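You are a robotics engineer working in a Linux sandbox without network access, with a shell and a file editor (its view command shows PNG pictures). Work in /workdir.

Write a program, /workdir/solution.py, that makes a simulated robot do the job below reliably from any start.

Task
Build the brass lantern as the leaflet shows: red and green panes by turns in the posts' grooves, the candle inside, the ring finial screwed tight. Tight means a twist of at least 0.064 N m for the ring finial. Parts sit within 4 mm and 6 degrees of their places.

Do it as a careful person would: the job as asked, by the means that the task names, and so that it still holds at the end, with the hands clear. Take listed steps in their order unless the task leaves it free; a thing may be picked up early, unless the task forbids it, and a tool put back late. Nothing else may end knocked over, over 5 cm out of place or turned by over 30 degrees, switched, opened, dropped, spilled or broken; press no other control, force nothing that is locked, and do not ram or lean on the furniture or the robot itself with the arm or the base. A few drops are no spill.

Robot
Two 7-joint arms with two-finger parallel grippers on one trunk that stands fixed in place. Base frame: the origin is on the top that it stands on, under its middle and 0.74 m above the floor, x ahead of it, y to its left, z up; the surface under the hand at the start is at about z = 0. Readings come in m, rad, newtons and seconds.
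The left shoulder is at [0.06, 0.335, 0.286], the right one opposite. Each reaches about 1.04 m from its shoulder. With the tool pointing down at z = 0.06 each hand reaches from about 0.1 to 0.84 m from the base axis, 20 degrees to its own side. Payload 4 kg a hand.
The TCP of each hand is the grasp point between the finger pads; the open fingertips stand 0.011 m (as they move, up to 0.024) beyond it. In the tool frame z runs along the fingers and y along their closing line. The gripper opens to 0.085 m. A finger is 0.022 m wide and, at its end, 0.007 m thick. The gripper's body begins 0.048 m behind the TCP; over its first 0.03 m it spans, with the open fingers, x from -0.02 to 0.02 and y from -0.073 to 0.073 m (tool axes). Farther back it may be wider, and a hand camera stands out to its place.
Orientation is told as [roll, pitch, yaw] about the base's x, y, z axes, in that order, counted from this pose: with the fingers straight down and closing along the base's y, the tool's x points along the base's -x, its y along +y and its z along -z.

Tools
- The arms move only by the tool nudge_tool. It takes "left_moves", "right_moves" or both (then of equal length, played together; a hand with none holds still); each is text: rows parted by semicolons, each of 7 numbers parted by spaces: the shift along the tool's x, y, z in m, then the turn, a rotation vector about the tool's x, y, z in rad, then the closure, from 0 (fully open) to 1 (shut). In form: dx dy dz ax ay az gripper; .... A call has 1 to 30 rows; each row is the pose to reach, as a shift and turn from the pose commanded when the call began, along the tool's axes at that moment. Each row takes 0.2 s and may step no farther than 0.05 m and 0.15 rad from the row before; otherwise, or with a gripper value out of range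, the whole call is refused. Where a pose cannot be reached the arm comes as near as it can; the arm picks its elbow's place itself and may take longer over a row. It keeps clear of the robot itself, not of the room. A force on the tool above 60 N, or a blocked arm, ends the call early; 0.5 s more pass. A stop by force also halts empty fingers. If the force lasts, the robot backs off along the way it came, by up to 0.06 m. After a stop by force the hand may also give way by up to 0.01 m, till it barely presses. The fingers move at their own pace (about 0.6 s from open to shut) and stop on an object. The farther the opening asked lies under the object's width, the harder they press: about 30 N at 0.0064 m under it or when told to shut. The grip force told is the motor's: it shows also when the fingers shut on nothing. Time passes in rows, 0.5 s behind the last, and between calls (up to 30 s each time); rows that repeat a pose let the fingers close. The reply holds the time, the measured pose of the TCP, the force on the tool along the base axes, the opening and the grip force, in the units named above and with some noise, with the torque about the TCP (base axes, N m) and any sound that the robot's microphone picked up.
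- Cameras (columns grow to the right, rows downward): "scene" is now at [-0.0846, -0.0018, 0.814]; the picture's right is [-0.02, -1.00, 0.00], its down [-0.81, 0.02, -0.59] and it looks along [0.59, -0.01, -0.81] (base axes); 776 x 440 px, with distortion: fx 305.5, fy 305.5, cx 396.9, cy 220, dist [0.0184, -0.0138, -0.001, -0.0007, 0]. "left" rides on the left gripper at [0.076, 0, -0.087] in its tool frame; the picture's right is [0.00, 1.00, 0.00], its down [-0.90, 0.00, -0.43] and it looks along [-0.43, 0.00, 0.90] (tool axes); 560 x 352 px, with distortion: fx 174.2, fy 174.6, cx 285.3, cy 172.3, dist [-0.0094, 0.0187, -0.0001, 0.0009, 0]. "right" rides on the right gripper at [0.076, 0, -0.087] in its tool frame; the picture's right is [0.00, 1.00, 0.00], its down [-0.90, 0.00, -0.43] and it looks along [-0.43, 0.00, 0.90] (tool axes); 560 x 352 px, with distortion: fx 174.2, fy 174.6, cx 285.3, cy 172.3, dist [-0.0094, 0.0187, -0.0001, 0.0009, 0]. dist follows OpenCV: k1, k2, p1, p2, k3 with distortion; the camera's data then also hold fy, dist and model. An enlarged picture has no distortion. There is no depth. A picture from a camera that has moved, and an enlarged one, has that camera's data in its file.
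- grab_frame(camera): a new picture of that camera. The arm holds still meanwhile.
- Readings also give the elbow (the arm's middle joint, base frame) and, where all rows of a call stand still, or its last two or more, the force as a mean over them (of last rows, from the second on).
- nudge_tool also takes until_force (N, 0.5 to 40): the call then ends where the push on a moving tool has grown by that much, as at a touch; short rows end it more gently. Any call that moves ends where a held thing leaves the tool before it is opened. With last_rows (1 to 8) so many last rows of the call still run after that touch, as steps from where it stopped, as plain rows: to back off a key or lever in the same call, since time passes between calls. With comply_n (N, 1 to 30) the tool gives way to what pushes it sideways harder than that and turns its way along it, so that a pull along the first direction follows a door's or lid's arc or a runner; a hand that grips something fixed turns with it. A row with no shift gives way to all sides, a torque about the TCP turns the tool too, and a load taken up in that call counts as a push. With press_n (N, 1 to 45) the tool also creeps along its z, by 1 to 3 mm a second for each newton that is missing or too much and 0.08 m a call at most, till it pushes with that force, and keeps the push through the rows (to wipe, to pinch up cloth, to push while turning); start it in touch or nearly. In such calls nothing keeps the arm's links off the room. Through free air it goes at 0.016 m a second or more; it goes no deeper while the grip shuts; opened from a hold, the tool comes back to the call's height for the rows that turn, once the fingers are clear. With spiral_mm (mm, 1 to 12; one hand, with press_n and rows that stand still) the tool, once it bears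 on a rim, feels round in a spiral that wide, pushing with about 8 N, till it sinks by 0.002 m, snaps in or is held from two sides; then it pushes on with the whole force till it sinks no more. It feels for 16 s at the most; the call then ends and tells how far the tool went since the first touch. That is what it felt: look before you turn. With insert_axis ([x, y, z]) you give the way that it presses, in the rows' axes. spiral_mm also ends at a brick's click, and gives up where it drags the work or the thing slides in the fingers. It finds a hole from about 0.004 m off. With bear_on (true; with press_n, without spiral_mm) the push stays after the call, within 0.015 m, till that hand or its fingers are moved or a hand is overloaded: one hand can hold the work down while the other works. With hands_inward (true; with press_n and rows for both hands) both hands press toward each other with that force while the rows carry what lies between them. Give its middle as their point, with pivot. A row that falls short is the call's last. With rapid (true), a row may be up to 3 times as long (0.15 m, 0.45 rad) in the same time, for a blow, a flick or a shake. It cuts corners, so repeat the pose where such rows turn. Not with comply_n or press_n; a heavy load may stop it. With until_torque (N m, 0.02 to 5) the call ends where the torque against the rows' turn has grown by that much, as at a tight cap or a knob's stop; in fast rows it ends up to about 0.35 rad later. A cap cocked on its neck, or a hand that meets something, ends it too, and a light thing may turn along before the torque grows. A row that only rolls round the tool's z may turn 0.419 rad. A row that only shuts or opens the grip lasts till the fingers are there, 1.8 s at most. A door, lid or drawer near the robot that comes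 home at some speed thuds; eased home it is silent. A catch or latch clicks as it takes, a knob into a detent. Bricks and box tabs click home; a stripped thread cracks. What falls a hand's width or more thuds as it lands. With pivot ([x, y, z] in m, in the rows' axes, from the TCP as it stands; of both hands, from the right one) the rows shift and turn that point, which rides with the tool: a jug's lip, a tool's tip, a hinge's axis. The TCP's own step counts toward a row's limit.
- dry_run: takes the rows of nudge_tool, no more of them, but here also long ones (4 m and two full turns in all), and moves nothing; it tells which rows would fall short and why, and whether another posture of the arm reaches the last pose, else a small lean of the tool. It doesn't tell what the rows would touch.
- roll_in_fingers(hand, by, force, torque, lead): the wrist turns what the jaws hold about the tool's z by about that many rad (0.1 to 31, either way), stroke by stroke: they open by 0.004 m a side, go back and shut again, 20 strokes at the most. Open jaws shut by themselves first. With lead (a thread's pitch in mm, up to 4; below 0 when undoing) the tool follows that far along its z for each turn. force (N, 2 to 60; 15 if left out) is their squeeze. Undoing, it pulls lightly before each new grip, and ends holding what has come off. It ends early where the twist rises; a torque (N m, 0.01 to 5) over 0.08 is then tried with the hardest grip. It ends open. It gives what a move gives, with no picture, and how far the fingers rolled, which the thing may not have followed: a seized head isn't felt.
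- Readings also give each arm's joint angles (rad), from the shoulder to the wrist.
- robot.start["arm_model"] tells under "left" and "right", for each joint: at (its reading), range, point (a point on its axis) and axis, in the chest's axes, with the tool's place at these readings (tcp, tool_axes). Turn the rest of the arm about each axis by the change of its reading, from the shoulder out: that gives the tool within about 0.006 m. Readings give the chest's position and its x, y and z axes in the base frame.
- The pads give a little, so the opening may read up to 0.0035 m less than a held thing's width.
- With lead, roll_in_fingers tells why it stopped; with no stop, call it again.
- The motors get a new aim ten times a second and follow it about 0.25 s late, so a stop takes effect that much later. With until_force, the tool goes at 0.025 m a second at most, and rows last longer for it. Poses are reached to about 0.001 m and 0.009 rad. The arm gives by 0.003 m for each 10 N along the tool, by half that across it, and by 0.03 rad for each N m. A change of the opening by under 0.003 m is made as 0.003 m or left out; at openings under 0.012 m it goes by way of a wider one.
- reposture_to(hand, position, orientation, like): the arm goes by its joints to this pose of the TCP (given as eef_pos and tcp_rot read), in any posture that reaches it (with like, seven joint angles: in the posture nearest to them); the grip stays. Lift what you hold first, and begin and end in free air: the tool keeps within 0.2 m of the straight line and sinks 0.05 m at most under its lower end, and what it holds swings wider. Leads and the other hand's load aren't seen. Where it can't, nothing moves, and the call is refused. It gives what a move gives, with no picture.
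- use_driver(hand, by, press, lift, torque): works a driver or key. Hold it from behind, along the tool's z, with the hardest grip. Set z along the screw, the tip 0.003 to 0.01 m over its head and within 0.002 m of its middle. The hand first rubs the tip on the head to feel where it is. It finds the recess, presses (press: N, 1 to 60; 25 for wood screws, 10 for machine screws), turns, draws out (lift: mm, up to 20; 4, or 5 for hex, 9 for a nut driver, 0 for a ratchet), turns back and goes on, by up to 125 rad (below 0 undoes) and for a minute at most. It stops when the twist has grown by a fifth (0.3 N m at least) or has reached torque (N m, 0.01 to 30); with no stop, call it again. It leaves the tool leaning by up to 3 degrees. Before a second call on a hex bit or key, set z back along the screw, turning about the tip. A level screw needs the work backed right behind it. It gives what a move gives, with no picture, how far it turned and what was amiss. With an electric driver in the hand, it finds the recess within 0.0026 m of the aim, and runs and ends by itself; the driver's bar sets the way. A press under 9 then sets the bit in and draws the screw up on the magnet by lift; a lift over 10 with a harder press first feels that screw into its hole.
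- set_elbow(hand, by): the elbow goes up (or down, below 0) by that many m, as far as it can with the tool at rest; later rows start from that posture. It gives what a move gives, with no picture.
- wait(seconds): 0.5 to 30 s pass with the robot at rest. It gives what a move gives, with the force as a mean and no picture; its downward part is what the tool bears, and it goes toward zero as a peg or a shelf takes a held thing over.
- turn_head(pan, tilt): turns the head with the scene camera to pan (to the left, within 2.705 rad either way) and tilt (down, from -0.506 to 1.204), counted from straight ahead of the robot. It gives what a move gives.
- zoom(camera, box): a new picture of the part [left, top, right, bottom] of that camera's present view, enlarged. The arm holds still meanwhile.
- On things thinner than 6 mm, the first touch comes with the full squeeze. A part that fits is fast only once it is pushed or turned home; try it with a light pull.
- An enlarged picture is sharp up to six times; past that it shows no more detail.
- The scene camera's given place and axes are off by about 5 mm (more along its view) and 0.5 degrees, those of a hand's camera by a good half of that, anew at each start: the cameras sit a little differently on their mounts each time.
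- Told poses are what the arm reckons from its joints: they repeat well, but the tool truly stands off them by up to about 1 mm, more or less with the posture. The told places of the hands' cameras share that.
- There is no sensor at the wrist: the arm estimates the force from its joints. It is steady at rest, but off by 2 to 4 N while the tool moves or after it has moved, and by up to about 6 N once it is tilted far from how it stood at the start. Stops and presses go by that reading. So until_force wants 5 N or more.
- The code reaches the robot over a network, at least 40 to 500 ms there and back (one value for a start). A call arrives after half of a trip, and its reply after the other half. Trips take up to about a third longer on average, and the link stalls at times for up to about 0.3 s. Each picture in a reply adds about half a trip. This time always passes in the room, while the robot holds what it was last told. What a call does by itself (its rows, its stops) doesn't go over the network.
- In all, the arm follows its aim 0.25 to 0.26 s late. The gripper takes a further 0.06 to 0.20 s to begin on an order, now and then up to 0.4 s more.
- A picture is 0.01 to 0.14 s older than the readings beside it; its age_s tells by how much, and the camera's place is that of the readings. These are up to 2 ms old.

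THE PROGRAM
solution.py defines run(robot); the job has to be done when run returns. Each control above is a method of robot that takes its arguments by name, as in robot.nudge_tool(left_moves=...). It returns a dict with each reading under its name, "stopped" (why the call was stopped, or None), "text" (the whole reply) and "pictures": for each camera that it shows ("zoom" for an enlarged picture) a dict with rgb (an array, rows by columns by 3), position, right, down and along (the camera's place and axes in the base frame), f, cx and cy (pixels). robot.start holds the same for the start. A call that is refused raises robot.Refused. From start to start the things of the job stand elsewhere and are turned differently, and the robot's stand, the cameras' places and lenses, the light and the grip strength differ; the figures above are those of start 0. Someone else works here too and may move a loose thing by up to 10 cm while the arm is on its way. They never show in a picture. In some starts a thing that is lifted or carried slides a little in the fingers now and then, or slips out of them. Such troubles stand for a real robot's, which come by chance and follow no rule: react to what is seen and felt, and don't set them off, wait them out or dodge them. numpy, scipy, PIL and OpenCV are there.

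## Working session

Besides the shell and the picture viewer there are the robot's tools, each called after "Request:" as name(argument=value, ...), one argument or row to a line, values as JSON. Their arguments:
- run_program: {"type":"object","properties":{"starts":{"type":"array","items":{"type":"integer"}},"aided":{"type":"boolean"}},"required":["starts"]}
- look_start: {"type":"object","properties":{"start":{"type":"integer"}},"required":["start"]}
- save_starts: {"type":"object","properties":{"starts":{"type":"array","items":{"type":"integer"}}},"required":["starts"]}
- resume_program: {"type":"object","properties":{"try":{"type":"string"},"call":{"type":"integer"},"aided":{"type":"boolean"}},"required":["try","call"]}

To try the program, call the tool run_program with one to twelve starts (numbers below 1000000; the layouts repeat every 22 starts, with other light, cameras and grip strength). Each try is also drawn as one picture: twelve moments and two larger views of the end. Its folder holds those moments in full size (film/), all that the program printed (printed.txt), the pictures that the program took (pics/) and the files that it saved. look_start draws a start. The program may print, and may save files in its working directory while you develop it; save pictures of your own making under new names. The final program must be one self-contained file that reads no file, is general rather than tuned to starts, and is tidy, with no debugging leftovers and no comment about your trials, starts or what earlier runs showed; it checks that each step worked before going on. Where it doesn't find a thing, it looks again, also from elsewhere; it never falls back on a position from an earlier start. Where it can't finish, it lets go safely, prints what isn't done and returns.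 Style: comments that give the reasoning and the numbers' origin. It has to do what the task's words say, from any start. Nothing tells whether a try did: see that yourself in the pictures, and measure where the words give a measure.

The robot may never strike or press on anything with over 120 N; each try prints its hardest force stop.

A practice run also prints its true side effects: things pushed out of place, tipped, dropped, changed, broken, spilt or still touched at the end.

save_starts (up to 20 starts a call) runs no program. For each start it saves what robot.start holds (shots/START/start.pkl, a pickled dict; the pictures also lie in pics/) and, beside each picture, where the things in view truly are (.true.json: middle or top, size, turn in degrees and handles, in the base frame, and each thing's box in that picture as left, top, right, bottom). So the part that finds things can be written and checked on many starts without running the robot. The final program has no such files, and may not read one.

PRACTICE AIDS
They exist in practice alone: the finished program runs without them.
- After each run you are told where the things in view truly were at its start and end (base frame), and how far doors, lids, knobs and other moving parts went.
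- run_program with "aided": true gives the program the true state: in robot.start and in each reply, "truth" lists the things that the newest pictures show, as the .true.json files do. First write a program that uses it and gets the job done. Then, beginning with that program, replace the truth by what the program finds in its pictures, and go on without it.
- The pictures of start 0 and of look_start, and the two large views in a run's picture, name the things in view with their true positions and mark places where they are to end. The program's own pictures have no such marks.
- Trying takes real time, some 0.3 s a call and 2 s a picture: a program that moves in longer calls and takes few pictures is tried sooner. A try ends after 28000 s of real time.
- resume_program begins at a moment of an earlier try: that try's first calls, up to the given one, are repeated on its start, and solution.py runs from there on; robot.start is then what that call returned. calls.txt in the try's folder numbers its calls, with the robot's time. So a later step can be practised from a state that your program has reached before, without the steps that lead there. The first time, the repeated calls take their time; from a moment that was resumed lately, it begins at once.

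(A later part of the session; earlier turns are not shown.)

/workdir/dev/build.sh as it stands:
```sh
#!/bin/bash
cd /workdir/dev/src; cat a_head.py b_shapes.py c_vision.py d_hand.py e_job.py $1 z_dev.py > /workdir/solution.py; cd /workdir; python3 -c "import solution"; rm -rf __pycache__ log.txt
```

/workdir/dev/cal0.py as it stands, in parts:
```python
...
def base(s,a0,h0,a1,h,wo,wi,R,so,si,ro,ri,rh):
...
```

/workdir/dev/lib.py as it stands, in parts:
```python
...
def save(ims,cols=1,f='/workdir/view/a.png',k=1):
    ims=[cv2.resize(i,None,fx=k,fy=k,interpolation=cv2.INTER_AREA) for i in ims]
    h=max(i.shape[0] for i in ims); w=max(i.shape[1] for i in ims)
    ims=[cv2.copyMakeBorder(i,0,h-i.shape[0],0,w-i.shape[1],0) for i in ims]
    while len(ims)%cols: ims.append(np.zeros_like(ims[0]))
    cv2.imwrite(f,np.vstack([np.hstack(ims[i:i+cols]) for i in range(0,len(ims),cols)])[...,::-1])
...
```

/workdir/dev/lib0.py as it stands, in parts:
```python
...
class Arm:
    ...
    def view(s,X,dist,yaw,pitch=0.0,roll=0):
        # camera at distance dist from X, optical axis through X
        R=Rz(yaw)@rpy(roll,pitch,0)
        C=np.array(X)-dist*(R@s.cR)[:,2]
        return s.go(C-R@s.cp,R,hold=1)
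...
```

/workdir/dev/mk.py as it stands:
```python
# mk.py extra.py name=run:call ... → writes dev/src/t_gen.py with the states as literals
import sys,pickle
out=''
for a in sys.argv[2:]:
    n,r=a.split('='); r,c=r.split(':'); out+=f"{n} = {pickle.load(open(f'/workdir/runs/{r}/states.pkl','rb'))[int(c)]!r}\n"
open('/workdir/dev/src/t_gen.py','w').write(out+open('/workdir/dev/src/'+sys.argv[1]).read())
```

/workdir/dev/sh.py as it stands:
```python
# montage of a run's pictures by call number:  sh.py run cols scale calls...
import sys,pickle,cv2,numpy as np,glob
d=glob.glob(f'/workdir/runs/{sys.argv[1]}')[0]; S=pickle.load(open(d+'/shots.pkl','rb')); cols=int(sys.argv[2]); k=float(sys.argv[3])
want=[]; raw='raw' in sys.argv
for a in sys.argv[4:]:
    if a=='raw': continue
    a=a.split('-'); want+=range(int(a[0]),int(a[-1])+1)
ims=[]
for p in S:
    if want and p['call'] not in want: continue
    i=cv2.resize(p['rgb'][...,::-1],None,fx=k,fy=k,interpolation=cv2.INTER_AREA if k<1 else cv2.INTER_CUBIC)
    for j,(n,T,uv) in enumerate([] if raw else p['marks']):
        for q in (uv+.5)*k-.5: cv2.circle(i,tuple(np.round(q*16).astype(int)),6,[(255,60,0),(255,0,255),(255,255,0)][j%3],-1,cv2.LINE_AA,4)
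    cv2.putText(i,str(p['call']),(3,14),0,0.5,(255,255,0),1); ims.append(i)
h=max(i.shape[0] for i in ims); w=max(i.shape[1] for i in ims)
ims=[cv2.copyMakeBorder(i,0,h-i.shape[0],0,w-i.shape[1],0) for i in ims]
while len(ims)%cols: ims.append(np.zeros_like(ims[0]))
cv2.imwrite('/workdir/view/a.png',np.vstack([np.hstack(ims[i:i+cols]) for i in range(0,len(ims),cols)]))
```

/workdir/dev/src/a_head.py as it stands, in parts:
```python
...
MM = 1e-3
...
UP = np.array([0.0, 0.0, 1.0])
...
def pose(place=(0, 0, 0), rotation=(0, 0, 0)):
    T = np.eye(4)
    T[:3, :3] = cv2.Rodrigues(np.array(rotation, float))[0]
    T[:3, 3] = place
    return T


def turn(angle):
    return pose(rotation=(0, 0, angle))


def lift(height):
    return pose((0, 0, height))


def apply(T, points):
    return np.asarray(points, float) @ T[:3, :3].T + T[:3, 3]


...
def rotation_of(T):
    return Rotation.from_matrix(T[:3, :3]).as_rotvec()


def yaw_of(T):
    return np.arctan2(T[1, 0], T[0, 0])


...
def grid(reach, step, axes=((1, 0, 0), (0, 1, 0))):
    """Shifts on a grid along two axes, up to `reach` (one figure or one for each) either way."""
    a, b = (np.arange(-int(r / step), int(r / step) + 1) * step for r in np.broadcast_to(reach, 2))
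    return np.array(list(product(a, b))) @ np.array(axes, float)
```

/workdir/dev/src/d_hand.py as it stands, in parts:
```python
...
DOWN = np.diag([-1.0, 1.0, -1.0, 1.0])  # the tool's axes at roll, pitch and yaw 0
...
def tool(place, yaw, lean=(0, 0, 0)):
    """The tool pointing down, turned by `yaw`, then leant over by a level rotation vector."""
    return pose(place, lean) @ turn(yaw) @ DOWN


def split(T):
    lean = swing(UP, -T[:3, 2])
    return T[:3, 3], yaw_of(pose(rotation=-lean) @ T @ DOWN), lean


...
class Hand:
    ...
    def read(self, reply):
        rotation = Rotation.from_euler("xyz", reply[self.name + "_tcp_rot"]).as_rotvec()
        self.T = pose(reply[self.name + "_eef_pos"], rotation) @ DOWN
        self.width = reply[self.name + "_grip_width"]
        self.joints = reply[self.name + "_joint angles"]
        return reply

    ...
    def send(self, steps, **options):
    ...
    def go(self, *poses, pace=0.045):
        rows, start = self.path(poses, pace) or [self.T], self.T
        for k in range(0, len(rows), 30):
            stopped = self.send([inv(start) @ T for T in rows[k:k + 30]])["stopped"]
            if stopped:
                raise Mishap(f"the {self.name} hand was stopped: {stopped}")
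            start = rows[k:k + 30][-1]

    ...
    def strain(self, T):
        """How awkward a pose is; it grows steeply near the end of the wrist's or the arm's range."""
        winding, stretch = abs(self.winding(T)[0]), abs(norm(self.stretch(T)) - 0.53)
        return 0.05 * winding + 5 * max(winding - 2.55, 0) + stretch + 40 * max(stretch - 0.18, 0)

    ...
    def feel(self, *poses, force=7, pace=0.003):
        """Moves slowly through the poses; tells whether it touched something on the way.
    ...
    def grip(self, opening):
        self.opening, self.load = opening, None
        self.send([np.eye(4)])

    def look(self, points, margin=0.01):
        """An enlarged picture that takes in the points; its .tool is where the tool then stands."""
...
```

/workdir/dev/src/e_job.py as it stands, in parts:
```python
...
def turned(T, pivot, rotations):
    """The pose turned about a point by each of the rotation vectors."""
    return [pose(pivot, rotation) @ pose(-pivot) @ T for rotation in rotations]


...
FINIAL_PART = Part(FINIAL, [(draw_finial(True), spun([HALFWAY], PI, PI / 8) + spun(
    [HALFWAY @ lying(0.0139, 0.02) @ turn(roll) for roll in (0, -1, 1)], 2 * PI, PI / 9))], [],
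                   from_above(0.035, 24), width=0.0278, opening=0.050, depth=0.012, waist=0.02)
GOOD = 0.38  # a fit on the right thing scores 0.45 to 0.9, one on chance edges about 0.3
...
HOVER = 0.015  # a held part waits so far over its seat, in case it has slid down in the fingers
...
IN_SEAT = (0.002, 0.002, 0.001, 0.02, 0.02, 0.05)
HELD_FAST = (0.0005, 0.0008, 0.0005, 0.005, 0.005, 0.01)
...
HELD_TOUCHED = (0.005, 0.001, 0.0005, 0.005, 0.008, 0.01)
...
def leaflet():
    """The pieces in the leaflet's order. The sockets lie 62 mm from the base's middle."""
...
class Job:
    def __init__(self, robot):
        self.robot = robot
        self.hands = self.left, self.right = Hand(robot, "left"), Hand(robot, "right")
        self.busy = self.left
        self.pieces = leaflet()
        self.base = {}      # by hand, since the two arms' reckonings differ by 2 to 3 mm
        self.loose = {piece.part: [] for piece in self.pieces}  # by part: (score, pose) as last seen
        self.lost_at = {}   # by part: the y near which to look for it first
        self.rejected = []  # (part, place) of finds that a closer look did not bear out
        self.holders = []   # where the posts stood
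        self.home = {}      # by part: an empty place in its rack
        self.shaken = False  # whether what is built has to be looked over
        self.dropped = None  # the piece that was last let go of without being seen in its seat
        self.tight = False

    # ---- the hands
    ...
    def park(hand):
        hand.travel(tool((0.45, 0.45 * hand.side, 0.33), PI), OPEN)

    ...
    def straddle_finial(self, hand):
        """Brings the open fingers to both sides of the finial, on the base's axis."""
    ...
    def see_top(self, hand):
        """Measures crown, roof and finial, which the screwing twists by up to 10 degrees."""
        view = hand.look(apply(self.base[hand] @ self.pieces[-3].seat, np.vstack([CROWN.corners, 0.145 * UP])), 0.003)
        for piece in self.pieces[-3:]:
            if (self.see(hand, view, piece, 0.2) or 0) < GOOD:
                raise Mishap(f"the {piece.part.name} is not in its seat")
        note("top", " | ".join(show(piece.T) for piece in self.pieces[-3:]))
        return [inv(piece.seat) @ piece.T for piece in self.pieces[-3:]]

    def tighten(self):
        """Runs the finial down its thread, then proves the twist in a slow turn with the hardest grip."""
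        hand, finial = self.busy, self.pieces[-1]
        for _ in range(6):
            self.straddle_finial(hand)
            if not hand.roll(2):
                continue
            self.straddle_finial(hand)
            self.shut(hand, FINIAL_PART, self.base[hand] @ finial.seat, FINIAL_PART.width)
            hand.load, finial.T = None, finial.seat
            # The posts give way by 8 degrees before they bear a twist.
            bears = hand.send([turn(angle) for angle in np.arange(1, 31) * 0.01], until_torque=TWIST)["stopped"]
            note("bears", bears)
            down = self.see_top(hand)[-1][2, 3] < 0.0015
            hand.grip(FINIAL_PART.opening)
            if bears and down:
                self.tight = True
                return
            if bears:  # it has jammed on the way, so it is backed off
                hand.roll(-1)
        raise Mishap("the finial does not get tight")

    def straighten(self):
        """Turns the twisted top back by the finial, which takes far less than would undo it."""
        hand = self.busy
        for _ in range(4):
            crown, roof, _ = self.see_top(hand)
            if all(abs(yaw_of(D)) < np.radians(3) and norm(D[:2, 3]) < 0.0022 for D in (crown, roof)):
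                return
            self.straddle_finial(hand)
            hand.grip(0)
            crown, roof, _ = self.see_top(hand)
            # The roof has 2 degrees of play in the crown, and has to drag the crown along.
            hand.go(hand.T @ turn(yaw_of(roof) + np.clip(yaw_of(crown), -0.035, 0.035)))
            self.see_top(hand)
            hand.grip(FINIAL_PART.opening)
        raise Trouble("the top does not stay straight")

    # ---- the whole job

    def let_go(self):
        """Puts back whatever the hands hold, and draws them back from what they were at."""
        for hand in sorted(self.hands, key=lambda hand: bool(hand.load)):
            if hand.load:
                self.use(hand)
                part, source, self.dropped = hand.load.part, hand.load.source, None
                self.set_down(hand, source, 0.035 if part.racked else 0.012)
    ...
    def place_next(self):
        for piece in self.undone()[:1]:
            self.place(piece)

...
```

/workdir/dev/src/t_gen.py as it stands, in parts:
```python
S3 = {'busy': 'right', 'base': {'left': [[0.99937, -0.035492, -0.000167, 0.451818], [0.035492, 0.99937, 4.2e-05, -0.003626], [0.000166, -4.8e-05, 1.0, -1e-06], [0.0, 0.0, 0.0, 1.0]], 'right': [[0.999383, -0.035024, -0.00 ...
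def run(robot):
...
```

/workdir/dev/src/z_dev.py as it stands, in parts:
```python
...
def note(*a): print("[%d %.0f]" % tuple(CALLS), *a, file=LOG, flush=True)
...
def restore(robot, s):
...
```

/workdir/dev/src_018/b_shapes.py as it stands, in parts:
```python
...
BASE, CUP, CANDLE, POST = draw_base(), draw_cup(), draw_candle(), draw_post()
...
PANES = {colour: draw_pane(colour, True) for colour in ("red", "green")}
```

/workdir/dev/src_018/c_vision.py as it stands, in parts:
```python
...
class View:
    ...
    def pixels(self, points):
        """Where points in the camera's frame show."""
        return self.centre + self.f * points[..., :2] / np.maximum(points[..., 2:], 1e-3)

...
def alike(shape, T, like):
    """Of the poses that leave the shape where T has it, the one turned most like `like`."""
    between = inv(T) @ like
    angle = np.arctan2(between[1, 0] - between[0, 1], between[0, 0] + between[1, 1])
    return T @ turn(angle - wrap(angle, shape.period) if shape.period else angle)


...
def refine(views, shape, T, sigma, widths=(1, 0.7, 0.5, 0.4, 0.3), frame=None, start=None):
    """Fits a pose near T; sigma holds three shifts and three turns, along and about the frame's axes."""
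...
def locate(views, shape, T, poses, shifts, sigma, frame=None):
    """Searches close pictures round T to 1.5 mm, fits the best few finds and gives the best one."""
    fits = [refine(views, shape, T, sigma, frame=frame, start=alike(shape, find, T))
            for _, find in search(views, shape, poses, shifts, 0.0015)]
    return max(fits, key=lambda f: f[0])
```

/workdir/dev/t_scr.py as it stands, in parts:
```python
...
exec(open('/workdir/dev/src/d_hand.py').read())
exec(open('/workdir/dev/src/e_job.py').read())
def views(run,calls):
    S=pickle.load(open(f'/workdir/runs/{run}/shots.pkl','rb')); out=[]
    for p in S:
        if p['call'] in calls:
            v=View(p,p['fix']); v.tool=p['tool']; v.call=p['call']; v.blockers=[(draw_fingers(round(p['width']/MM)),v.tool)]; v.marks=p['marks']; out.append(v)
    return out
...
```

```bash
cd /workdir && python3 - <<'E'
s=open('dev/src/e_job.py').read()
s=s.replace('''        return [inv(piece.seat) @ piece.T for piece in self.pieces[-3:]]
''','''        return [inv(piece.seat) @ alike(piece.shape, piece.T, piece.seat) for piece in self.pieces[-3:]]
''')
a=s.index("    def straighten(self):"); b=s.index("    # ---- the whole job")
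s=s[:a]+'''    def straighten(self):
        """Turns and shifts the twisted top back by the finial, which takes far less than would undo it."""
        hand = self.busy
        for attempt in range(5):
            top = self.see_top(hand)[:2]
            # The share of the 6 degrees and 4 mm allowed; the pictures tell it to about a quarter.
            off = max(max(abs(yaw_of(D)) / np.radians(6), norm(D[:2, 3]) / 0.004) for D in top)
            self.straight = off < 1
            if off < 0.45 + 0.07 * attempt or attempt == 4:
                return
            self.straddle_finial(hand)
            hand.grip(0)
            crown, roof, _ = self.see_top(hand)
            # The roof has 2 degrees of play in the crown, and has to drag the crown along.
            angle = np.clip(yaw_of(roof) + np.clip(yaw_of(crown), -0.035, 0.035), -0.22, 0.05)
            hand.go(pose(-self.base[hand][:3, :3] @ roof[:3, 3] * (1, 1, 0)) @ hand.T @ turn(angle), pace=0.001)
            self.see_top(hand)
            hand.grip(FINIAL_PART.opening)

'''+s[b:]
s=s.replace("        self.tight = False\n","        self.tight = self.straight = False\n")
open('dev/src/e_job.py','w').write(s)
E
cat > dev/src/t_a.py <<'E'
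def run(robot):
    j = restore(robot, S3); h = j.right; h.opening = 0.042
    h.send([turn(a) for a in np.linspace(0, h.joints[6], 10)])
    j.pieces[-1].done = True; j.pieces[-1].T = j.pieces[-1].seat @ lift(0.001); h.skyline = 0.24
    j.tighten(); j.straighten()
    h.go(lift(0.06) @ h.T); j.see_top(h); j.park(h)
E
python3 dev/mk.py t_a.py S3=018_start3:324 && dev/build.sh t_gen.py
```

```text
(no output)
```

Request:
resume_program(
  try="018_start3",
  call=329,
  aided=true,
)

```text
start 3: the program ran to its end; ended at 775 s after 41 calls; force stops 0; side effects: none; picture: runs/023_start3/film.png
truly, at the start (base frame, m): lantern base middle [0.453, -0.001, 0.013], turned 2.0 degrees; grooved post middle [0.45, -0.26, 0.067], turned 0.0 degrees; grooved post middle [0.45, -0.207, 0.067], turned 0.0 degrees; grooved post middle [0.45, -0.154, 0.067], turned 0.0 degrees; grooved post middle [0.506, -0.26, 0.067], turned 0.0 degrees; grooved post middle [0.506, -0.207, 0.067], turned 0.0 degrees; grooved post middle [0.506, -0.154, 0.067], turned 0.0 degrees; red pane middle [0.62, 0.201, 0.058], turned 91.0 degrees; green pane middle [0.55, 0.201, 0.058], turned 91.0 degrees; red pane middle [0.585, 0.201, 0.058], turned 91.0 degrees; green pane middle [0.48, 0.2, 0.058], turned 91.0 degrees; red pane middle [0.445, 0.2, 0.058], turned 91.0 degrees; green pane middle [0.515, 0.2, 0.058], turned 91.0 degrees; candle cup middle [0.677, -0.402, 0.014], turned -135.0 degrees; lantern candle middle [0.626, -0.302, 0.039], turned -27.0 degrees; lantern crown middle [0.591, 0.383, 0.021], turned 43.0 degrees
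truly, at the end (base frame, m): lantern base middle [0.453, -0.001, 0.013], turned 2.0 degrees; grooved post middle [0.481, 0.052, 0.072], turned 61.0 degrees; grooved post middle [0.513, 0.0, 0.071], turned 0.0 degrees; grooved post middle [0.421, 0.05, 0.071], turned 122.0 degrees; grooved post middle [0.483, -0.052, 0.072], turned -59.0 degrees; grooved post middle [0.394, -0.004, 0.072], turned -178.0 degrees; grooved post middle [0.424, -0.053, 0.072], turned -118.0 degrees; red pane middle [0.453, -0.054, 0.076], turned -180.0 degrees; green pane middle [0.499, -0.027, 0.076], turned 61.0 degrees; red pane middle [0.406, 0.024, 0.076], turned 64.0 degrees; green pane middle [0.451, 0.052, 0.076], turned -178.0 degrees; red pane middle [0.499, 0.027, 0.076], turned 121.0 degrees; green pane middle [0.519, 0.197, 0.058], turned 90.0 degrees; lantern crown middle [0.452, 0.0, 0.134], turned 0.0 degrees; lantern dome middle [0.452, 0.001, 0.175], turned -57.0 degrees; ring finial middle [0.452, 0.001, 0.236], turned -8.0 degrees
```

```bash
cd /workdir; grep -v ' see ' runs/023_start3/log.txt | cut -c1-170 | tail -n +9 | head -50
```

```text
[10 738]    . nudge r [ 0.4514 -0.0005  0.2474] F [-1.3, 0.2, -1.5] M [0.03, -0.12, -0.09] w 0.0279 q7 -0.264  
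[10 738] gripped 0.0279 [451.4  -0.5 247.4] y56.0 t179.7
[11 740]    . nudge r [ 0.4516 -0.0001  0.2475] F [-0.8, -0.1, -2.0] M [-0.04, 0.05, 0.09] w 0.0279 q7 -0.318 stopped in row 9 (right hand): the torque grew by the amount
[11 740] bears stopped in row 9 (right hand): the torque grew by the amount asked; the commanded pose is now the measured one
[12 740] top [  0.4   3.3 120.1] y-6.9 t1.4 | [  0.7   3.3 135.5] y50.5 t0.2 | [  0.9   2.7 208.7] y-0.0 t1.0
[13 742]    . nudge r [ 0.4516 -0.0001  0.2474] F [-0.9, 0.1, -2.0] M [-0.03, 0.05, -0.04] w 0.0503 q7 -0.318  
[14 742] top [  1.4   2.5 120.1] y-5.7 t1.1 | [  1.6   2.6 135.6] y51.8 t0.1 | [  1.3   2.2 208.8] y-0.1 t0.5
[15 744]    . nudge r [ 0.4522 -0.0013  0.2475] F [-1.4, -0.3, -2.0] M [0.0, 0.06, -0.09] w 0.0503 q7 -0.264  
[16 746]    . nudge r [0.4517 0.0003 0.2472] F [-1.5, -0.2, -2.0] M [0.06, 0.01, -0.1] w 0.0503 q7 -0.265  
[17 747]    . nudge r [0.4517 0.0003 0.2473] F [-1.5, -0.5, -1.3] M [0.08, -0.01, -0.1] w 0.0275 q7 -0.265  
[18 747] top [  0.3   3.3 120.1] y-5.7 t1.5 | [  0.5   3.4 135.5] y52.0 t0.1 | [  0.6   3.3 209.5] y-0.0 t0.2
[19 749]    . nudge r [ 0.4513 -0.003   0.2478] F [-1.5, 0.8, 2.1] M [0.12, 0.07, 0.0] w 0.0275 q7 -0.103  
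[20 749] top [ -0.4   0.7 120.4] y-1.4 t1.4 | [ -0.4   0.5 135.7] y61.8 t0.7 | [ -0.3   0.4 210.2] y-0.1 t0.5
[21 752]    . nudge r [ 0.4511 -0.0032  0.2478] F [-0.9, -0.2, 0.0] M [0.03, -0.02, 0.02] w 0.0503 q7 -0.105  
[22 752] top [ -0.4   2.6 119.9] y-1.9 t1.4 | [ -0.3   2.8 135.4] y60.7 t0.2 | [ -0.6   2.8 209.2] y-0.0 t0.6
[23 754]    . nudge r [ 0.452  -0.0009  0.247 ] F [-1.0, -0.2, -0.5] M [0.07, 0.12, -0.02] w 0.0503 q7 -0.264  
[24 755]    . nudge r [0.4519 0.0003 0.2479] F [-0.4, -0.2, -1.3] M [0.09, 0.13, 0.0] w 0.0503 q7 -0.267  
[25 756]    . nudge r [0.4519 0.0003 0.2479] F [-0.4, -0.3, -1.0] M [0.09, 0.11, 0.0] w 0.0279 q7 -0.267  
[26 756] top [ -0.2   2.6 119.8] y-1.1 t0.7 | [  0.1   2.8 135.6] y60.6 t0.2 | [  0.4   2.8 209.7] y-0.1 t0.3
[27 759]    . nudge r [ 0.4518 -0.0023  0.2482] F [-0.3, 1.1, 1.6] M [0.12, 0.12, -0.06] w 0.0279 q7 -0.257  
[28 759] top [ -0.4   1.  120. ] y0.1 t1.9 | [  0.1   0.6 135.5] y61.2 t0.5 | [  0.6   0.5 209.9] y-0.1 t0.5
[29 761]    . nudge r [ 0.4518 -0.0031  0.2473] F [0.0, 0.9, -0.6] M [-0.01, 0.19, -0.09] w 0.0503 q7 -0.257  
[30 761] top [ -0.4   2.4 119.8] y-1.1 t1.4 | [  0.    2.5 135.7] y60.8 t0.2 | [ -0.3   2.4 209.2] y-0.0 t0.3
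[31 762]    . nudge r [ 0.4516 -0.0003  0.2476] F [-0.6, 0.9, -0.9] M [-0.05, 0.08, -0.1] w 0.0503 q7 -0.26  
[32 763]    . nudge r [ 0.4517 -0.0004  0.2475] F [-0.7, 1.0, -1.1] M [-0.06, 0.07, -0.11] w 0.0503 q7 -0.26  
[33 764]    . nudge r [ 0.4517 -0.0005  0.2468] F [-1.0, 0.6, -0.8] M [-0.01, -0.01, -0.14] w 0.0279 q7 -0.262  
[34 764] top [ -0.1   2.2 119.8] y-0.8 t1.1 | [  0.4   2.5 135.7] y60.8 t0.3 | [  0.7   2.4 209.7] y-0.1 t0.1
[35 767]    . nudge r [ 0.4519 -0.0022  0.2469] F [-1.2, 1.2, -1.0] M [-0.02, -0.02, -0.15] w 0.0279 q7 -0.258  
[36 767] top [ -0.    0.9 120. ] y-0.5 t1.6 | [  0.4   0.8 135.6] y60.8 t0.4 | [  1.1   0.9 210. ] y-0.1 t0.5
[37 769]    . nudge r [ 0.4519 -0.0022  0.2469] F [-1.1, 0.8, -1.3] M [-0.04, -0.02, -0.15] w 0.0503 q7 -0.258  
[38 769] top [ -0.2   2.1 119.6] y-1.1 t0.7 | [  0.3   2.4 135.6] y60.8 t0.3 | [ -0.1   2.3 209. ] y-0.0 t0.3
[39 771]    . nudge r [ 0.4515 -0.0031  0.3076] F [-1.3, 0.8, -0.8] M [-0.1, -0.08, -0.02] w 0.0503 q7 -0.208  
[40 771] top [  0.    2.1 119.6] y-1.2 t1.2 | [  0.4   2.2 134.8] y60.9 t0.4 | [  0.2   2.2 209.1] y-0.0 t0.3
[41 775]    . nudge r [ 0.4498 -0.4501  0.3296] F [-1.3, 1.1, -0.6] M [-0.11, -0.03, -0.07] w 0.0853 q7 -0.147  
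[41 775] end real 444 cpu 12
```

```bash
cd /workdir && python3 dev/sh.py '019_start6' 2 1.0 24 29 34 58
```

```text
(no output)
```

View /workdir/view/a.png

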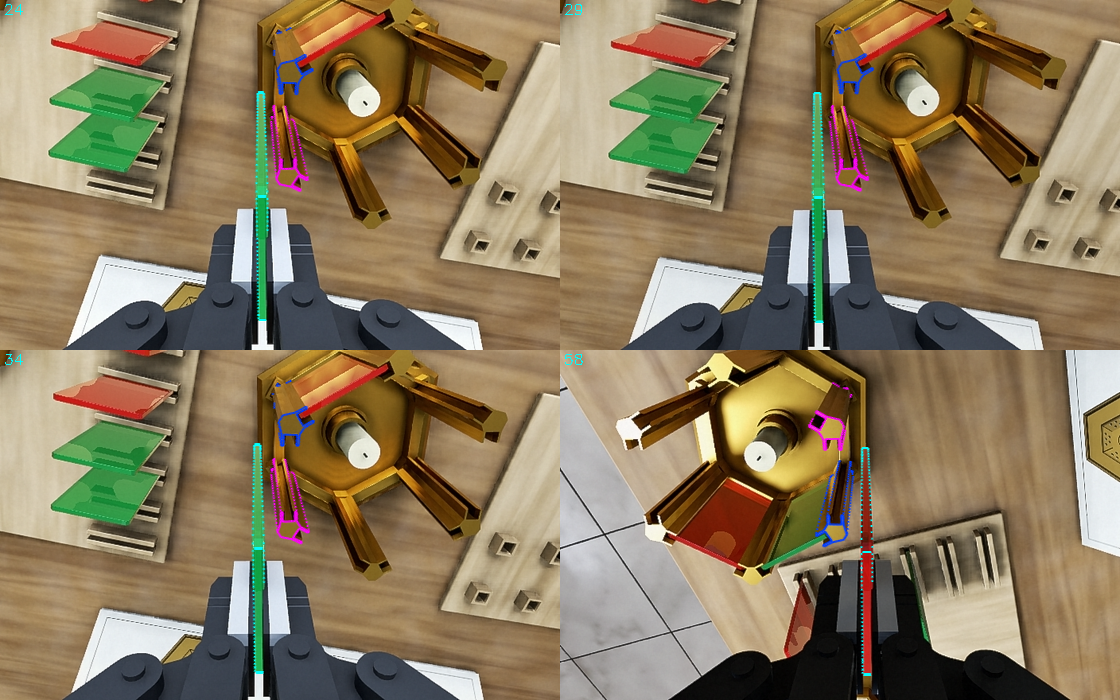

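```bash
cd /workdir && cat > /tmp/g.py <<'E'
exec(open('/workdir/dev/t_scr.py').read().split("if __name__")[0])
import re
run='019_start6'
L=open(f'runs/{run}/log.txt').read().split('\n')
S=pickle.load(open(f'runs/{run}/states.pkl','rb'))
base=np.array(S[2]['base']['left'])
for call,res in ((10,None),(24,(4.8,1.1,107.5)),(29,(-1.2,-.6,102.8)),(34,(-.3,-3.4,103)),(39,(4.6,2.5,108.4)),(44,None),(58,(2.7,1.3,102.4)),(63,None),(77,None),(95,None),(109,None)):
    v=views(run,[call])[0]
    posts=[T for n,T,_ in v.marks if n=='post']; pane=[T for n,T,_ in v.marks if 'pane' in n][0]
    seats=[base@p.seat for p in leaflet()[8:14]]
    mid=np.mean([apply(T,(0,0,.117)) for T in posts],0)
    seat=min(seats,key=lambda s:norm((s[:3,3]-mid)[:2]))
    out=[]
    for T in posts:
        g=[apply(inv(seat)@T,np.array([(-2.6,4.5*s,117)])*MM)[0] for s in (1,-1)]
        k=int(np.argmin([abs(x[1]) for x in g])); s=(1,-1)[k]
        m=apply(inv(seat)@T,np.array([(-5.6,9.75*s,117)])*MM)[0]
        out.append((g[k][:2]*1000,m[:2]*1000))
    r='' if res is None else (inv(seat)[:3,:3]@np.array(res)).round(1)
    print(call,'groove bottom/mouth',[(a.round(1),b.round(1)) for a,b in out],'stop',r,'held',(inv(v.tool)@pane)[:3,3].round(4)*1000, np.degrees(rotation_of(inv(v.tool)@pane@inv(DOWN))).round(1))
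E
python3 /tmp/g.py | sed 's/array//g'
```

```text
10 groove bottom/mouth [(([-24.7,   0.9]), ([-18.7,   0.7])), (([26. ,  0.4]), ([19.9,  0.5]))] stop  held [ -1.3   0.7 105.1] [ 0.2 -0.  -0.1]
24 groove bottom/mouth [(([-25. ,  -0.2]), ([-19. ,  -0.4])), (([25.2,  0.2]), ([19.2,  0.2]))] stop [ -5.   -0.  107.5] held [ -0.1   0.8 105.7] [ 0.1  0.1 -0.3]
29 groove bottom/mouth [(([-25.5,  -0.2]), ([-19.5,  -0.4])), (([25.2,  0. ]), ([19.1,  0. ]))] stop [  1.2   0.4 102.8] held [ -0.    0.6 105.8] [ 0.1  0.1 -0.4]
34 groove bottom/mouth [(([-25.4,   0.4]), ([-19.4,   0.3])), (([25.5,  0.5]), ([19.5,  0.4]))] stop [  0.9   3.3 103. ] held [  0.1   0.4 105.4] [ 0.1  0.  -0.4]
39 groove bottom/mouth [(([-24.9,   0.8]), ([-18.9,   0.6])), (([26.3,  0.9]), ([20.2,  0.9]))] stop [ -5.1  -1.4 108.4] held [  0.1   0.4 105.4] [ 0.1  0.1 -0.4]
44 groove bottom/mouth [(([-25.4,   0.2]), ([-19.4,   0. ])), (([25.4,  0.4]), ([19.3,  0.4]))] stop  held [ -0.1   0.1 105.6] [ 0.1  0.1 -0.4]
58 groove bottom/mouth [(([-25.7,   1. ]), ([-19.7,   0.9])), (([25.5,  1. ]), ([19.4,  0.9]))] stop [ -2.1   2.3 102.4] held [ -1.6  -0.1 105. ] [ 0.3 -0.3 -0.1]
63 groove bottom/mouth [(([-26.,   1.]), ([-20. ,   0.9])), (([25.5,  1.1]), ([19.5,  1. ]))] stop  held [ -1.3   0.4 104.7] [ 0.2 -0.2 -0.1]
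77 groove bottom/mouth [(([-25.5,   0.1]), ([-19.4,   0.2])), (([25.8,  0.9]), ([19.8,  0.8]))] stop  held [ -1.1   0.5 105.9] [ 0.3 -0.1 -0.1]
95 groove bottom/mouth [(([-25.8,   0.7]), ([-19.8,   0.8])), (([25.5,  0.6]), ([19.5,  0.7]))] stop  held [ -1.    0.4 106. ] [ 0.3 -0.1 -0.2]
109 groove bottom/mouth [(([-25.1,   0.4]), ([-19. ,   0.5])), (([25.7,  0.2]), ([19.6,  0.3]))] stop  held [ -0.9   0.6 104.8] [ 0.2  0.1 -0.2]
```

```bash
cd /workdir && cat > /tmp/g2.py <<'E'
exec(open('/workdir/dev/t_scr.py').read().split("if __name__")[0])
ims=[]
for v in views('019_start6',[51,70,102,116]):
    T=[T for n,T,_ in v.marks if 'pane' in n][0]
    for sx in (-.025,.025):
        p=v.pixels(apply(inv(v.T)@T,[(sx,0,.102)]))[0].astype(int)
        im=cv2.copyMakeBorder(v.rgb,60,60,60,60,0)[p[1]:p[1]+120,p[0]:p[0]+120]
        ims.append(cv2.resize(im,None,fx=2.4,fy=2.4,interpolation=cv2.INTER_CUBIC))
save(ims,4)
E
python3 /tmp/g2.py
```

```text
(no output)
```

View /workdir/view/a.png

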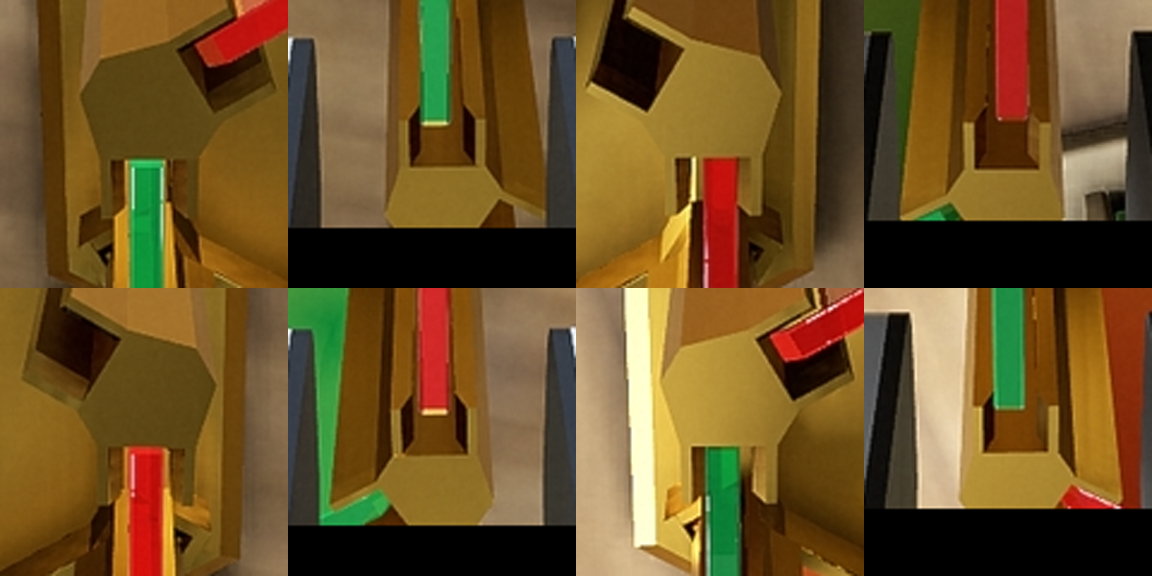

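```bash
cd /workdir && sed -i 's/down = self.see_top(hand)\[-1\]\[2, 3\] < 0.0015/down = self.see_top(hand)[-1][2, 3] < 0.003/' dev/src/e_job.py && cat > dev/src/t_a.py <<'E'
_feed = Job.feed_pane
def feed(hand, view, seat, attempt):
    load = hand.load
    def foot(along, height, tilt=0.0, across=0.0):
        return seat @ pose((along, across, load.part.depth + height), (0, tilt, 0)) @ inv(load.held)
    def where():
        D = inv(seat) @ hand.T @ load.held
        return "%s %s" % ((D[:3, 3] * 1000).round(1), np.degrees(rotation_of(D)).round(1))
    side = min((1, -1), key=lambda side: hand.strain(foot(0, 0.012, 0.21 * side)))
    if not hand.feel(foot(-0.012 * side, HOVER - 0.002), foot(-0.012 * side, -0.012), pace=0.002): return False
    sunk = seat[2, 3] + load.part.depth - (hand.T @ load.held)[2, 3]
    T, pads = lift(sunk) @ view.tool @ load.held, view.tool @ lift(0.014)
    score, U = locate([view], load.part.shape, T, [T], grid((0.012, 0), 0.001, pads[:3, [0, 2]].T), HELD_TOUCHED, pads)
    load.held = inv(view.tool) @ (U if score > GOOD else T); tilt = 0.21 * side
    for across in (0, 0.0012, -0.0012, 0.0024, -0.0024, 0):
        hand.go(lift(max(foot(0, 0.012)[2, 3] - hand.T[2, 3], 0)) @ hand.T, foot(-0.002 * side, 0.011, tilt, across), pace=0.015)
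        pre = where()
        hit = hand.feel(foot(-0.002 * side, 0.008, tilt, across), foot(-0.002 * side, -0.0005, tilt, across),
                        foot(0.004 * side, -0.0005, tilt, across), foot(0.004 * side, -0.007, 0, across), foot(0, -0.013))
        note("FEED side", side, "across", across * 1000, "HIT" if hit else "ok ", "pre", pre, "end", where())
        if hit: hand.look(apply(seat, [(-0.03, 0, 0.104), (0.03, 0, 0.104)]), 0.004)
    return not hit
Job.feed_pane = staticmethod(feed)
def run(robot):
    j = restore(robot, S6)
    for _ in range(4): j.place_next()
E
python3 dev/mk.py t_a.py S6=018_start6:164 && dev/build.sh t_gen.py
```

```text
(no output)
```

Request:
resume_program(
  try="018_start6",
  call=163,
  aided=true,
)

```text
start 6: the program ran to its end; ended at 537 s after 109 calls; force stops 0; side effects: none; picture: runs/024_start6/film.png
truly, at the start (base frame, m): lantern base middle [0.576, 0.072, 0.013], turned -168.0 degrees; grooved post middle [0.451, -0.21, 0.067], turned 0.0 degrees; grooved post middle [0.45, -0.157, 0.067], turned 0.0 degrees; grooved post middle [0.45, -0.104, 0.067], turned 0.0 degrees; grooved post middle [0.507, -0.21, 0.067], turned 0.0 degrees; grooved post middle [0.506, -0.157, 0.067], turned 0.0 degrees; grooved post middle [0.506, -0.104, 0.067], turned 0.0 degrees; red pane middle [0.613, 0.236, 0.058], turned 88.0 degrees; green pane middle [0.543, 0.239, 0.058], turned 88.0 degrees; red pane middle [0.578, 0.238, 0.058], turned 88.0 degrees; green pane middle [0.473, 0.241, 0.058], turned 88.0 degrees; red pane middle [0.438, 0.242, 0.058], turned 88.0 degrees; green pane middle [0.508, 0.24, 0.058], turned 88.0 degrees; candle cup middle [0.633, -0.28, 0.022], turned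 -152.0 degrees; lantern candle middle [0.572, -0.202, 0.039], turned -143.0 degrees; lantern crown middle [0.627, 0.391, 0.022], turned -140.0 degrees
truly, at the end (base frame, m): lantern base middle [0.576, 0.072, 0.013], turned -168.0 degrees; grooved post middle [0.617, 0.027, 0.071], turned -48.0 degrees; grooved post middle [0.594, 0.129, 0.071], turned 71.0 degrees; grooved post middle [0.635, 0.085, 0.071], turned 12.0 degrees; grooved post middle [0.536, 0.117, 0.071], turned 132.0 degrees; grooved post middle [0.558, 0.014, 0.071], turned -108.0 degrees; grooved post middle [0.517, 0.059, 0.071], turned -168.0 degrees; red pane middle [0.608, 0.236, 0.058], turned 88.0 degrees; green pane middle [0.538, 0.239, 0.058], turned 88.0 degrees; red pane middle [0.525, 0.089, 0.076], turned 71.0 degrees; green pane middle [0.566, 0.124, 0.076], turned -169.0 degrees; red pane middle [0.616, 0.108, 0.076], turned 132.0 degrees; green pane middle [0.536, 0.035, 0.076], turned 132.0 degrees; candle cup middle [0.576, 0.072, 0.026], turned -139.0 degrees; lantern candle middle [0.576, 0.072, 0.049], turned -131.0 degrees; lantern crown middle [0.624, 0.39, 0.022], turned -141.0 degrees
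```

```bash
cd /workdir; grep 'FEED\|put\|STATE\|Trace\|Error\|end real' runs/024_start6/log.txt | cut -c1-170 | head -60
```

```text
[2 0] STATE red pane
[13 329] FEED side 1 across 0 ok  pre [  0.   -0.4 115.3] [ 0.1 11.2 -0.2] end [-0.9  0.3 90.6] [-0.   0.3 -0. ]
[15 335] FEED side 1 across 1.2 ok  pre [ -1.5   1.6 115.5] [ 0.1 11.8 -0.1] end [-0.4  0.  90.3] [0.1 0.1 0.3]
[17 340] FEED side 1 across -1.2 HIT pre [ -2.3  -1.4 116. ] [-0.2 12.  -0.2] end [  2.   -1.3 104.9] [-0.4  9.3  0.1]
[20 343] FEED side 1 across 2.4 HIT pre [ -1.4   2.7 115.3] [ 0.4 11.8 -0.2] end [ -3.5   1.4 108.5] [-0.1 12.3 -0.3]
[23 347] FEED side 1 across -2.4 HIT pre [ -2.2  -2.1 114.3] [ 0.2 12.1 -0.2] end [ -2.7  -3.7 108.6] [-0.5 12.2  0.2]
[26 353] FEED side 1 across 0 ok  pre [ -2.4   0.1 114.9] [-0.1 11.8  0.2] end [-0.7 -0.  90.5] [ 0.2  0.4 -0.4]
[27 359] put red pane [0.4 0.1 0.2]
[30 362] STATE green pane
[40 383] FEED side 1 across 0 HIT pre [ -0.6  -0.7 114.9] [-0.2 11.7  0.2] end [ -2.1   0.8 108.6] [ 0.2 12.8 -0.2]
[43 390] FEED side 1 across 1.2 ok  pre [ -1.9   3.1 115. ] [ 0.1 12.4 -0.2] end [-0.1  0.1 90.8] [ 0.1 -0.3  0.3]
[45 393] FEED side 1 across -1.2 HIT pre [ -1.6  -1.1 116. ] [ 0.2 12.1 -0.1] end [ -4.4  -1.5 108.8] [-0.2 12.4 -0.2]
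[48 400] FEED side 1 across 2.4 ok  pre [ -1.4   4.1 114. ] [-0.2 11.9 -0.1] end [-1.   0.  91.3] [0.2 0.3 0.1]
[50 403] FEED side 1 across -2.4 HIT pre [ -1.2  -2.4 115.5] [ 0.4 11.7  0.1] end [ -4.2  -1.5 108.1] [-0.1 12.3  0. ]
[53 409] FEED side 1 across 0 ok  pre [ -2.4   1.6 115.5] [-0.1 12.3  0. ] end [ 0.2 -0.1 90.7] [ 0.1 -0.2 -0.1]
[54 415] put green pane [ 0.6 -0.6  0.3]
[57 418] STATE red pane
[67 440] FEED side 1 across 0 HIT pre [ -0.7   1.  115.2] [-0.  11.8 -0.2] end [  2.1  -0.9 104.8] [0.1 9.6 0. ]
[70 445] FEED side 1 across 1.2 HIT pre [ -0.5  -0.5 115.9] [-0.1 11.8  0.1] end [  3.    0.3 103.2] [-0.1  4.7 -0.1]
[73 451] FEED side 1 across -1.2 ok  pre [ -0.3  -2.1 114. ] [ 0.1 11.8  0.3] end [-0.1 -0.3 91.1] [-0.   0.2 -0.3]
[75 457] FEED side 1 across 2.4 ok  pre [ -2.4   2.5 114.7] [-0.1 11.8 -0.1] end [ 0.3 -0.6 91. ] [-0.1  0.1  0.2]
[77 464] FEED side 1 across -2.4 ok  pre [ -2.5  -2.3 115. ] [ 0.1 11.9  0. ] end [ 0.1 -0.2 91.2] [-0.1  0.4  0.1]
[79 470] FEED side 1 across 0 ok  pre [ -1.9   1.  114.5] [ 0.3 11.6  0. ] end [-0.1 -0.8 91.5] [-0.1  0.1 -0.1]
[80 476] put red pane [-0.4  0.1  0.6]
[83 479] STATE green pane
[93 502] FEED side 1 across 0 ok  pre [ -1.6   0.1 115. ] [ 0.1 11.7 -0.2] end [ 0.6  0.  90.6] [-0.   0.  -0.2]
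[95 508] FEED side 1 across 1.2 ok  pre [ -2.2   1.5 116.2] [ 0.  11.8  0.2] end [ 0.  -0.9 89.7] [-0.2  0.   0.1]
[97 515] FEED side 1 across -1.2 ok  pre [ -2.   -0.8 115.8] [ 0.2 12.  -0.1] end [-0.3  0.4 90.1] [0.1 0.2 0. ]
[99 518] FEED side 1 across 2.4 HIT pre [ -2.2   2.2 115.4] [-0.  12.1 -0. ] end [ -3.7   2.5 108.6] [-0.1 12.4 -0. ]
[102 522] FEED side 1 across -2.4 HIT pre [ -2.   -2.5 114.5] [ 0.2 12.1 -0.1] end [ -3.7  -3.3 108.6] [-0.4 12.1 -0.1]
[105 528] FEED side 1 across 0 ok  pre [ -2.3   0.3 114.3] [-0.  11.9 -0.1] end [ 0.3 -1.1 91.5] [-0.3  0.2  0.1]
[106 534] put green pane [ 0.3 -1.4  0.2]
[109 536] end real 1266 cpu 6
```

```bash
cd /workdir && python3 dev/sh.py '024_start6' 2 1.0 18 41 68 71; python3 - <<'E'
import cv2,numpy as np
im=cv2.imread('/workdir/view/a.png'); h,w=im.shape[:2]; H,W=h//2,w//2
c=[im[i*H:(i+1)*H, j*W+W//2-90:j*W+W//2+90] for i in range(2) for j in range(2)]
cv2.imwrite('/workdir/view/a.png',cv2.resize(np.hstack(c),None,fx=1.6,fy=1.6,interpolation=cv2.INTER_CUBIC))
E
```

```text
(no output)
```

View /workdir/view/a.png

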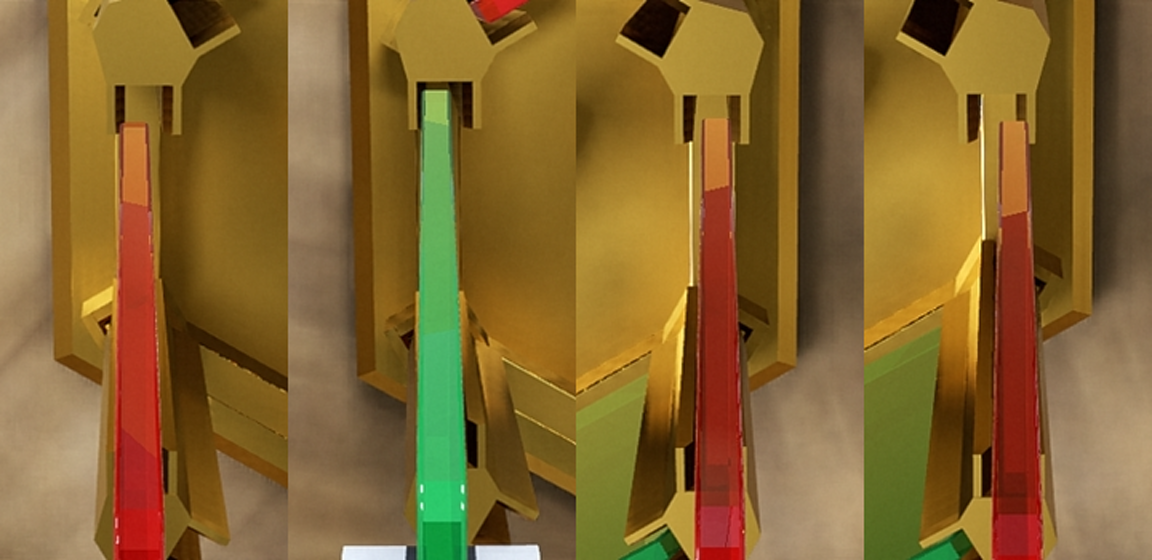

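```bash
cd /workdir && cat > /tmp/g3.py <<'E'
exec(open('/workdir/dev/t_scr.py').read().split("if __name__")[0])
run='024_start6'
S=pickle.load(open(f'runs/{run}/states.pkl','rb'))
base=np.array(S[2]['base']['left'])
seats=[base@p.seat for p in leaflet()[8:14]]
def grooves(seat,T):
    g=[apply(inv(seat)@T,np.array([(-4.1,7.1*s,117)])*MM)[0] for s in (1,-1)]
    return (min(g,key=lambda x:abs(x[1]))[:2]*1000).round(1)
for hov,hits in ((10,(18,21,24)),(37,(41,46,51)),(64,(68,71)),(90,(100,103))):
    v=views(run,[hov])[0]
    posts=[T for n,T,_ in v.marks if n=='post']
    mid=np.mean([apply(T,(0,0,.117)) for T in posts],0)
    seat=min(seats,key=lambda s:norm((s[:3,3]-mid)[:2]))
    seat=alike(PANES['red'],seat,v.tool@inv(DOWN))
    T=v.tool@lift(.105)@inv(DOWN); pads=v.tool@lift(.014)
    s,U=locate([v],PANES['red'],T,[T],grid((0.012,0),0.001,pads[:3,[0,2]].T),HELD_TOUCHED,pads); held=inv(v.tool)@U
    print('hover',hov,[grooves(seat,T) for T in posts],'held',(held[:3,3]*1000).round(1),np.degrees(rotation_of(held@inv(DOWN))).round(1))
    for w in views(run,hits):
        T=w.tool@held; pads=w.tool@lift(.014)
        s,U=refine([w],PANES['red'],T,HELD_FAST,frame=pads)
        w.blockers.append((PANES['red'],U)); out=[]
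        for P in posts:
            sc,Q=locate([w],POST,P,turned(P,P[:3,3],np.outer((-.03,0,.03),UP)),grid(.0046,.0015),IN_SEAT); out.append((round(sc,2),grooves(seat,Q)))
        print('   ',w.call,out,'foot told',(apply(inv(seat)@T,[(-.025,0,0),(.025,0,0)])*1000).round(1).tolist(),'seen',(apply(inv(seat)@U,[(-.025,0,0),(.025,0,0)])[:,1]*1000).round(1))
E
python3 /tmp/g3.py | sed 's/array//g;s/np.float64//g'
```

```text
hover 10 [([-22.6,   0.7]), ([22.5,  0.4])] held [ -1.2   0.8 104.7] [ 0.2 -0.1 -0.1]
    18 [((0.76), ([-22.9,   0.7])), ((0.69), ([24.9,  0.3]))] foot told [[-22.8, -0.7, 109.1], [26.6, -0.5, 101.0]] seen [-0.6 -0.5]
    21 [((0.72), ([-23.1,   0.7])), ((0.63), ([21.2, -0.1]))] foot told [[-28.1, 2.2, 114.2], [20.7, 2.0, 103.5]] seen [2.4 2.2]
    24 [((0.78), ([-22.8,   0.8])), ((0.61), ([21.8, -0.7]))] foot told [[-27.0, -3.0, 113.9], [21.8, -2.9, 103.3]] seen [-2.8 -2.7]
hover 37 [([-22.1,   0.4]), ([22.4,  0.5])] held [ -1.7   1.  104.5] [ 0.2 -0.1 -0.3]
    41 [((0.75), ([-22.9,   0.4])), ((0.63), ([22.6,  0.8]))] foot told [[-26.2, -0.4, 114.3], [22.6, -0.6, 103.3]] seen [-0.8 -0.9]
    46 [((0.62), ([-22.7,   0.4])), ((0.62), ([20.7,  0.8]))] foot told [[-28.4, -2.7, 114.2], [20.5, -2.8, 103.5]] seen [-3.1 -3.2]
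    51 [((0.62), ([-22.7,   0.4])), ((0.68), ([22.9,  0.7]))] foot told [[-28.4, -2.7, 113.5], [20.5, -2.6, 102.8]] seen [-3.2 -3.1]
hover 64 [([23. , -1.1]), ([-22.4,  -1. ])] held [ -0.7   0.3 104.6] [ 0.3 -0.2 -0. ]
    68 [((0.77), ([23.5, -1. ])), ((0.82), ([-22.4,  -0.7]))] foot told [[-23.6, -0.7, 109.1], [25.7, -0.6, 100.7]] seen [-0.3 -0.3]
    71 [((0.72), ([25.1,  0.3])), ((0.79), ([-22. ,  -0.7]))] foot told [[-22.5, 0.8, 105.4], [27.3, 0.6, 101.3]] seen [1.3 1. ]
hover 90 [([22.7, -0.4]), ([-22.6,  -1. ])] held [ -0.4   0.7 104.6] [ 0.3 -0.1 -0.2]
    100 [((0.76), ([21.7, -0.6])), ((0.83), ([-23.3,  -0.6]))] foot told [[-27.8, 2.1, 114.0], [21.0, 2.0, 103.3]] seen [2.4 2.3]
    103 [((0.62), ([21.7, -0.6])), ((0.81), ([-23.1,  -0.6]))] foot told [[-27.6, -3.6, 113.8], [21.3, -3.7, 103.3]] seen [-3.3 -3.5]
```

```bash
cd /workdir && grep '^\[\(10\|37\|64\|90\|40\|39\|38\|67\) ' runs/024_start6/log.txt | cut -c1-150; cat >> /tmp/g3.py <<'E'
for p in pickle.load(open(f'runs/{run}/shots.pkl','rb')):
    if p['call'] in (37,41,64,68): print(p['call'],p['tool'][:3,3].round(4),np.degrees(split(p['tool'])[2]).round(2))
E
python3 /tmp/g3.py | tail -4
```

```text
[10 316] see post 0.49 top [ 0.1 -1.  -0.3] [ 0.2  0.1 -1.2]
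[10 316] see post 0.62 top [ 0.4  0.1 -0.3] [ 0.   0.  -0.5]
[37 373] see post 0.47 top [-0.6 -0.2 -0.3] [-0.1  0.   0.1]
[37 373] see post 0.61 top [ 0.1  0.7 -0.1] [ 0.2 -0.2 -0.1]
[38 379]    . nudge l [0.5754 0.1249 0.2346] F [3.9, -1.5, -1.1] M [0.23, 0.6, 0.16] w 0.0032 q7 -0.668 stopped in row 25 (left hand): the force on th
[39 381]    . nudge l [0.5433 0.1218 0.2432] F [0.7, -2.3, -0.2] M [0.39, 0.11, 0.1] w 0.0032 q7 -0.831  
[40 383]    . nudge l [0.5431 0.1209 0.2365] F [0.3, -1.8, -0.3] M [0.22, 0.04, 0.09] w 0.0032 q7 -0.84 stopped in row 9 (left hand): the force on the
[40 383] FEED side 1 across 0 HIT pre [ -0.6  -0.7 114.9] [-0.2 11.7  0.2] end [ -2.1   0.8 108.6] [ 0.2 12.8 -0.2]
[64 429] see post 0.69 top [ 0.5  0.4 -0.1] [0.  0.1 0.9]
[64 429] see post 0.71 top [ 0.   1.2 -0.1] [0.7 0.1 0.3]
[67 440]    . nudge l [0.5316 0.1063 0.2339] F [0.9, -0.2, -1.7] M [-0.01, 0.14, -0.03] w 0.0032 q7 1.236 stopped in row 13 (left hand): the force on 
[67 440] FEED side 1 across 0 HIT pre [ -0.7   1.  115.2] [-0.  11.8 -0.2] end [  2.1  -0.9 104.8] [0.1 9.6 0. ]
[90 490] see post 0.63 top [-0.8  0.1 -0.1] [-0.3  0.3  0.4]
[90 490] see post 0.56 top [ 0.9 -0.4 -0.3] [-0.2  0.3  1.1]
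37 [0.5588 0.1415 0.2487] [ 0.    0.14 -0.  ]
41 [0.5428 0.1226 0.237 ] [  2.41 -12.71   0.  ]
64 [0.5067 0.0917 0.2502] [-0.31  0.01  0.  ]
68 [0.5299 0.1056 0.2339] [-9.3  3.3  0. ]
```

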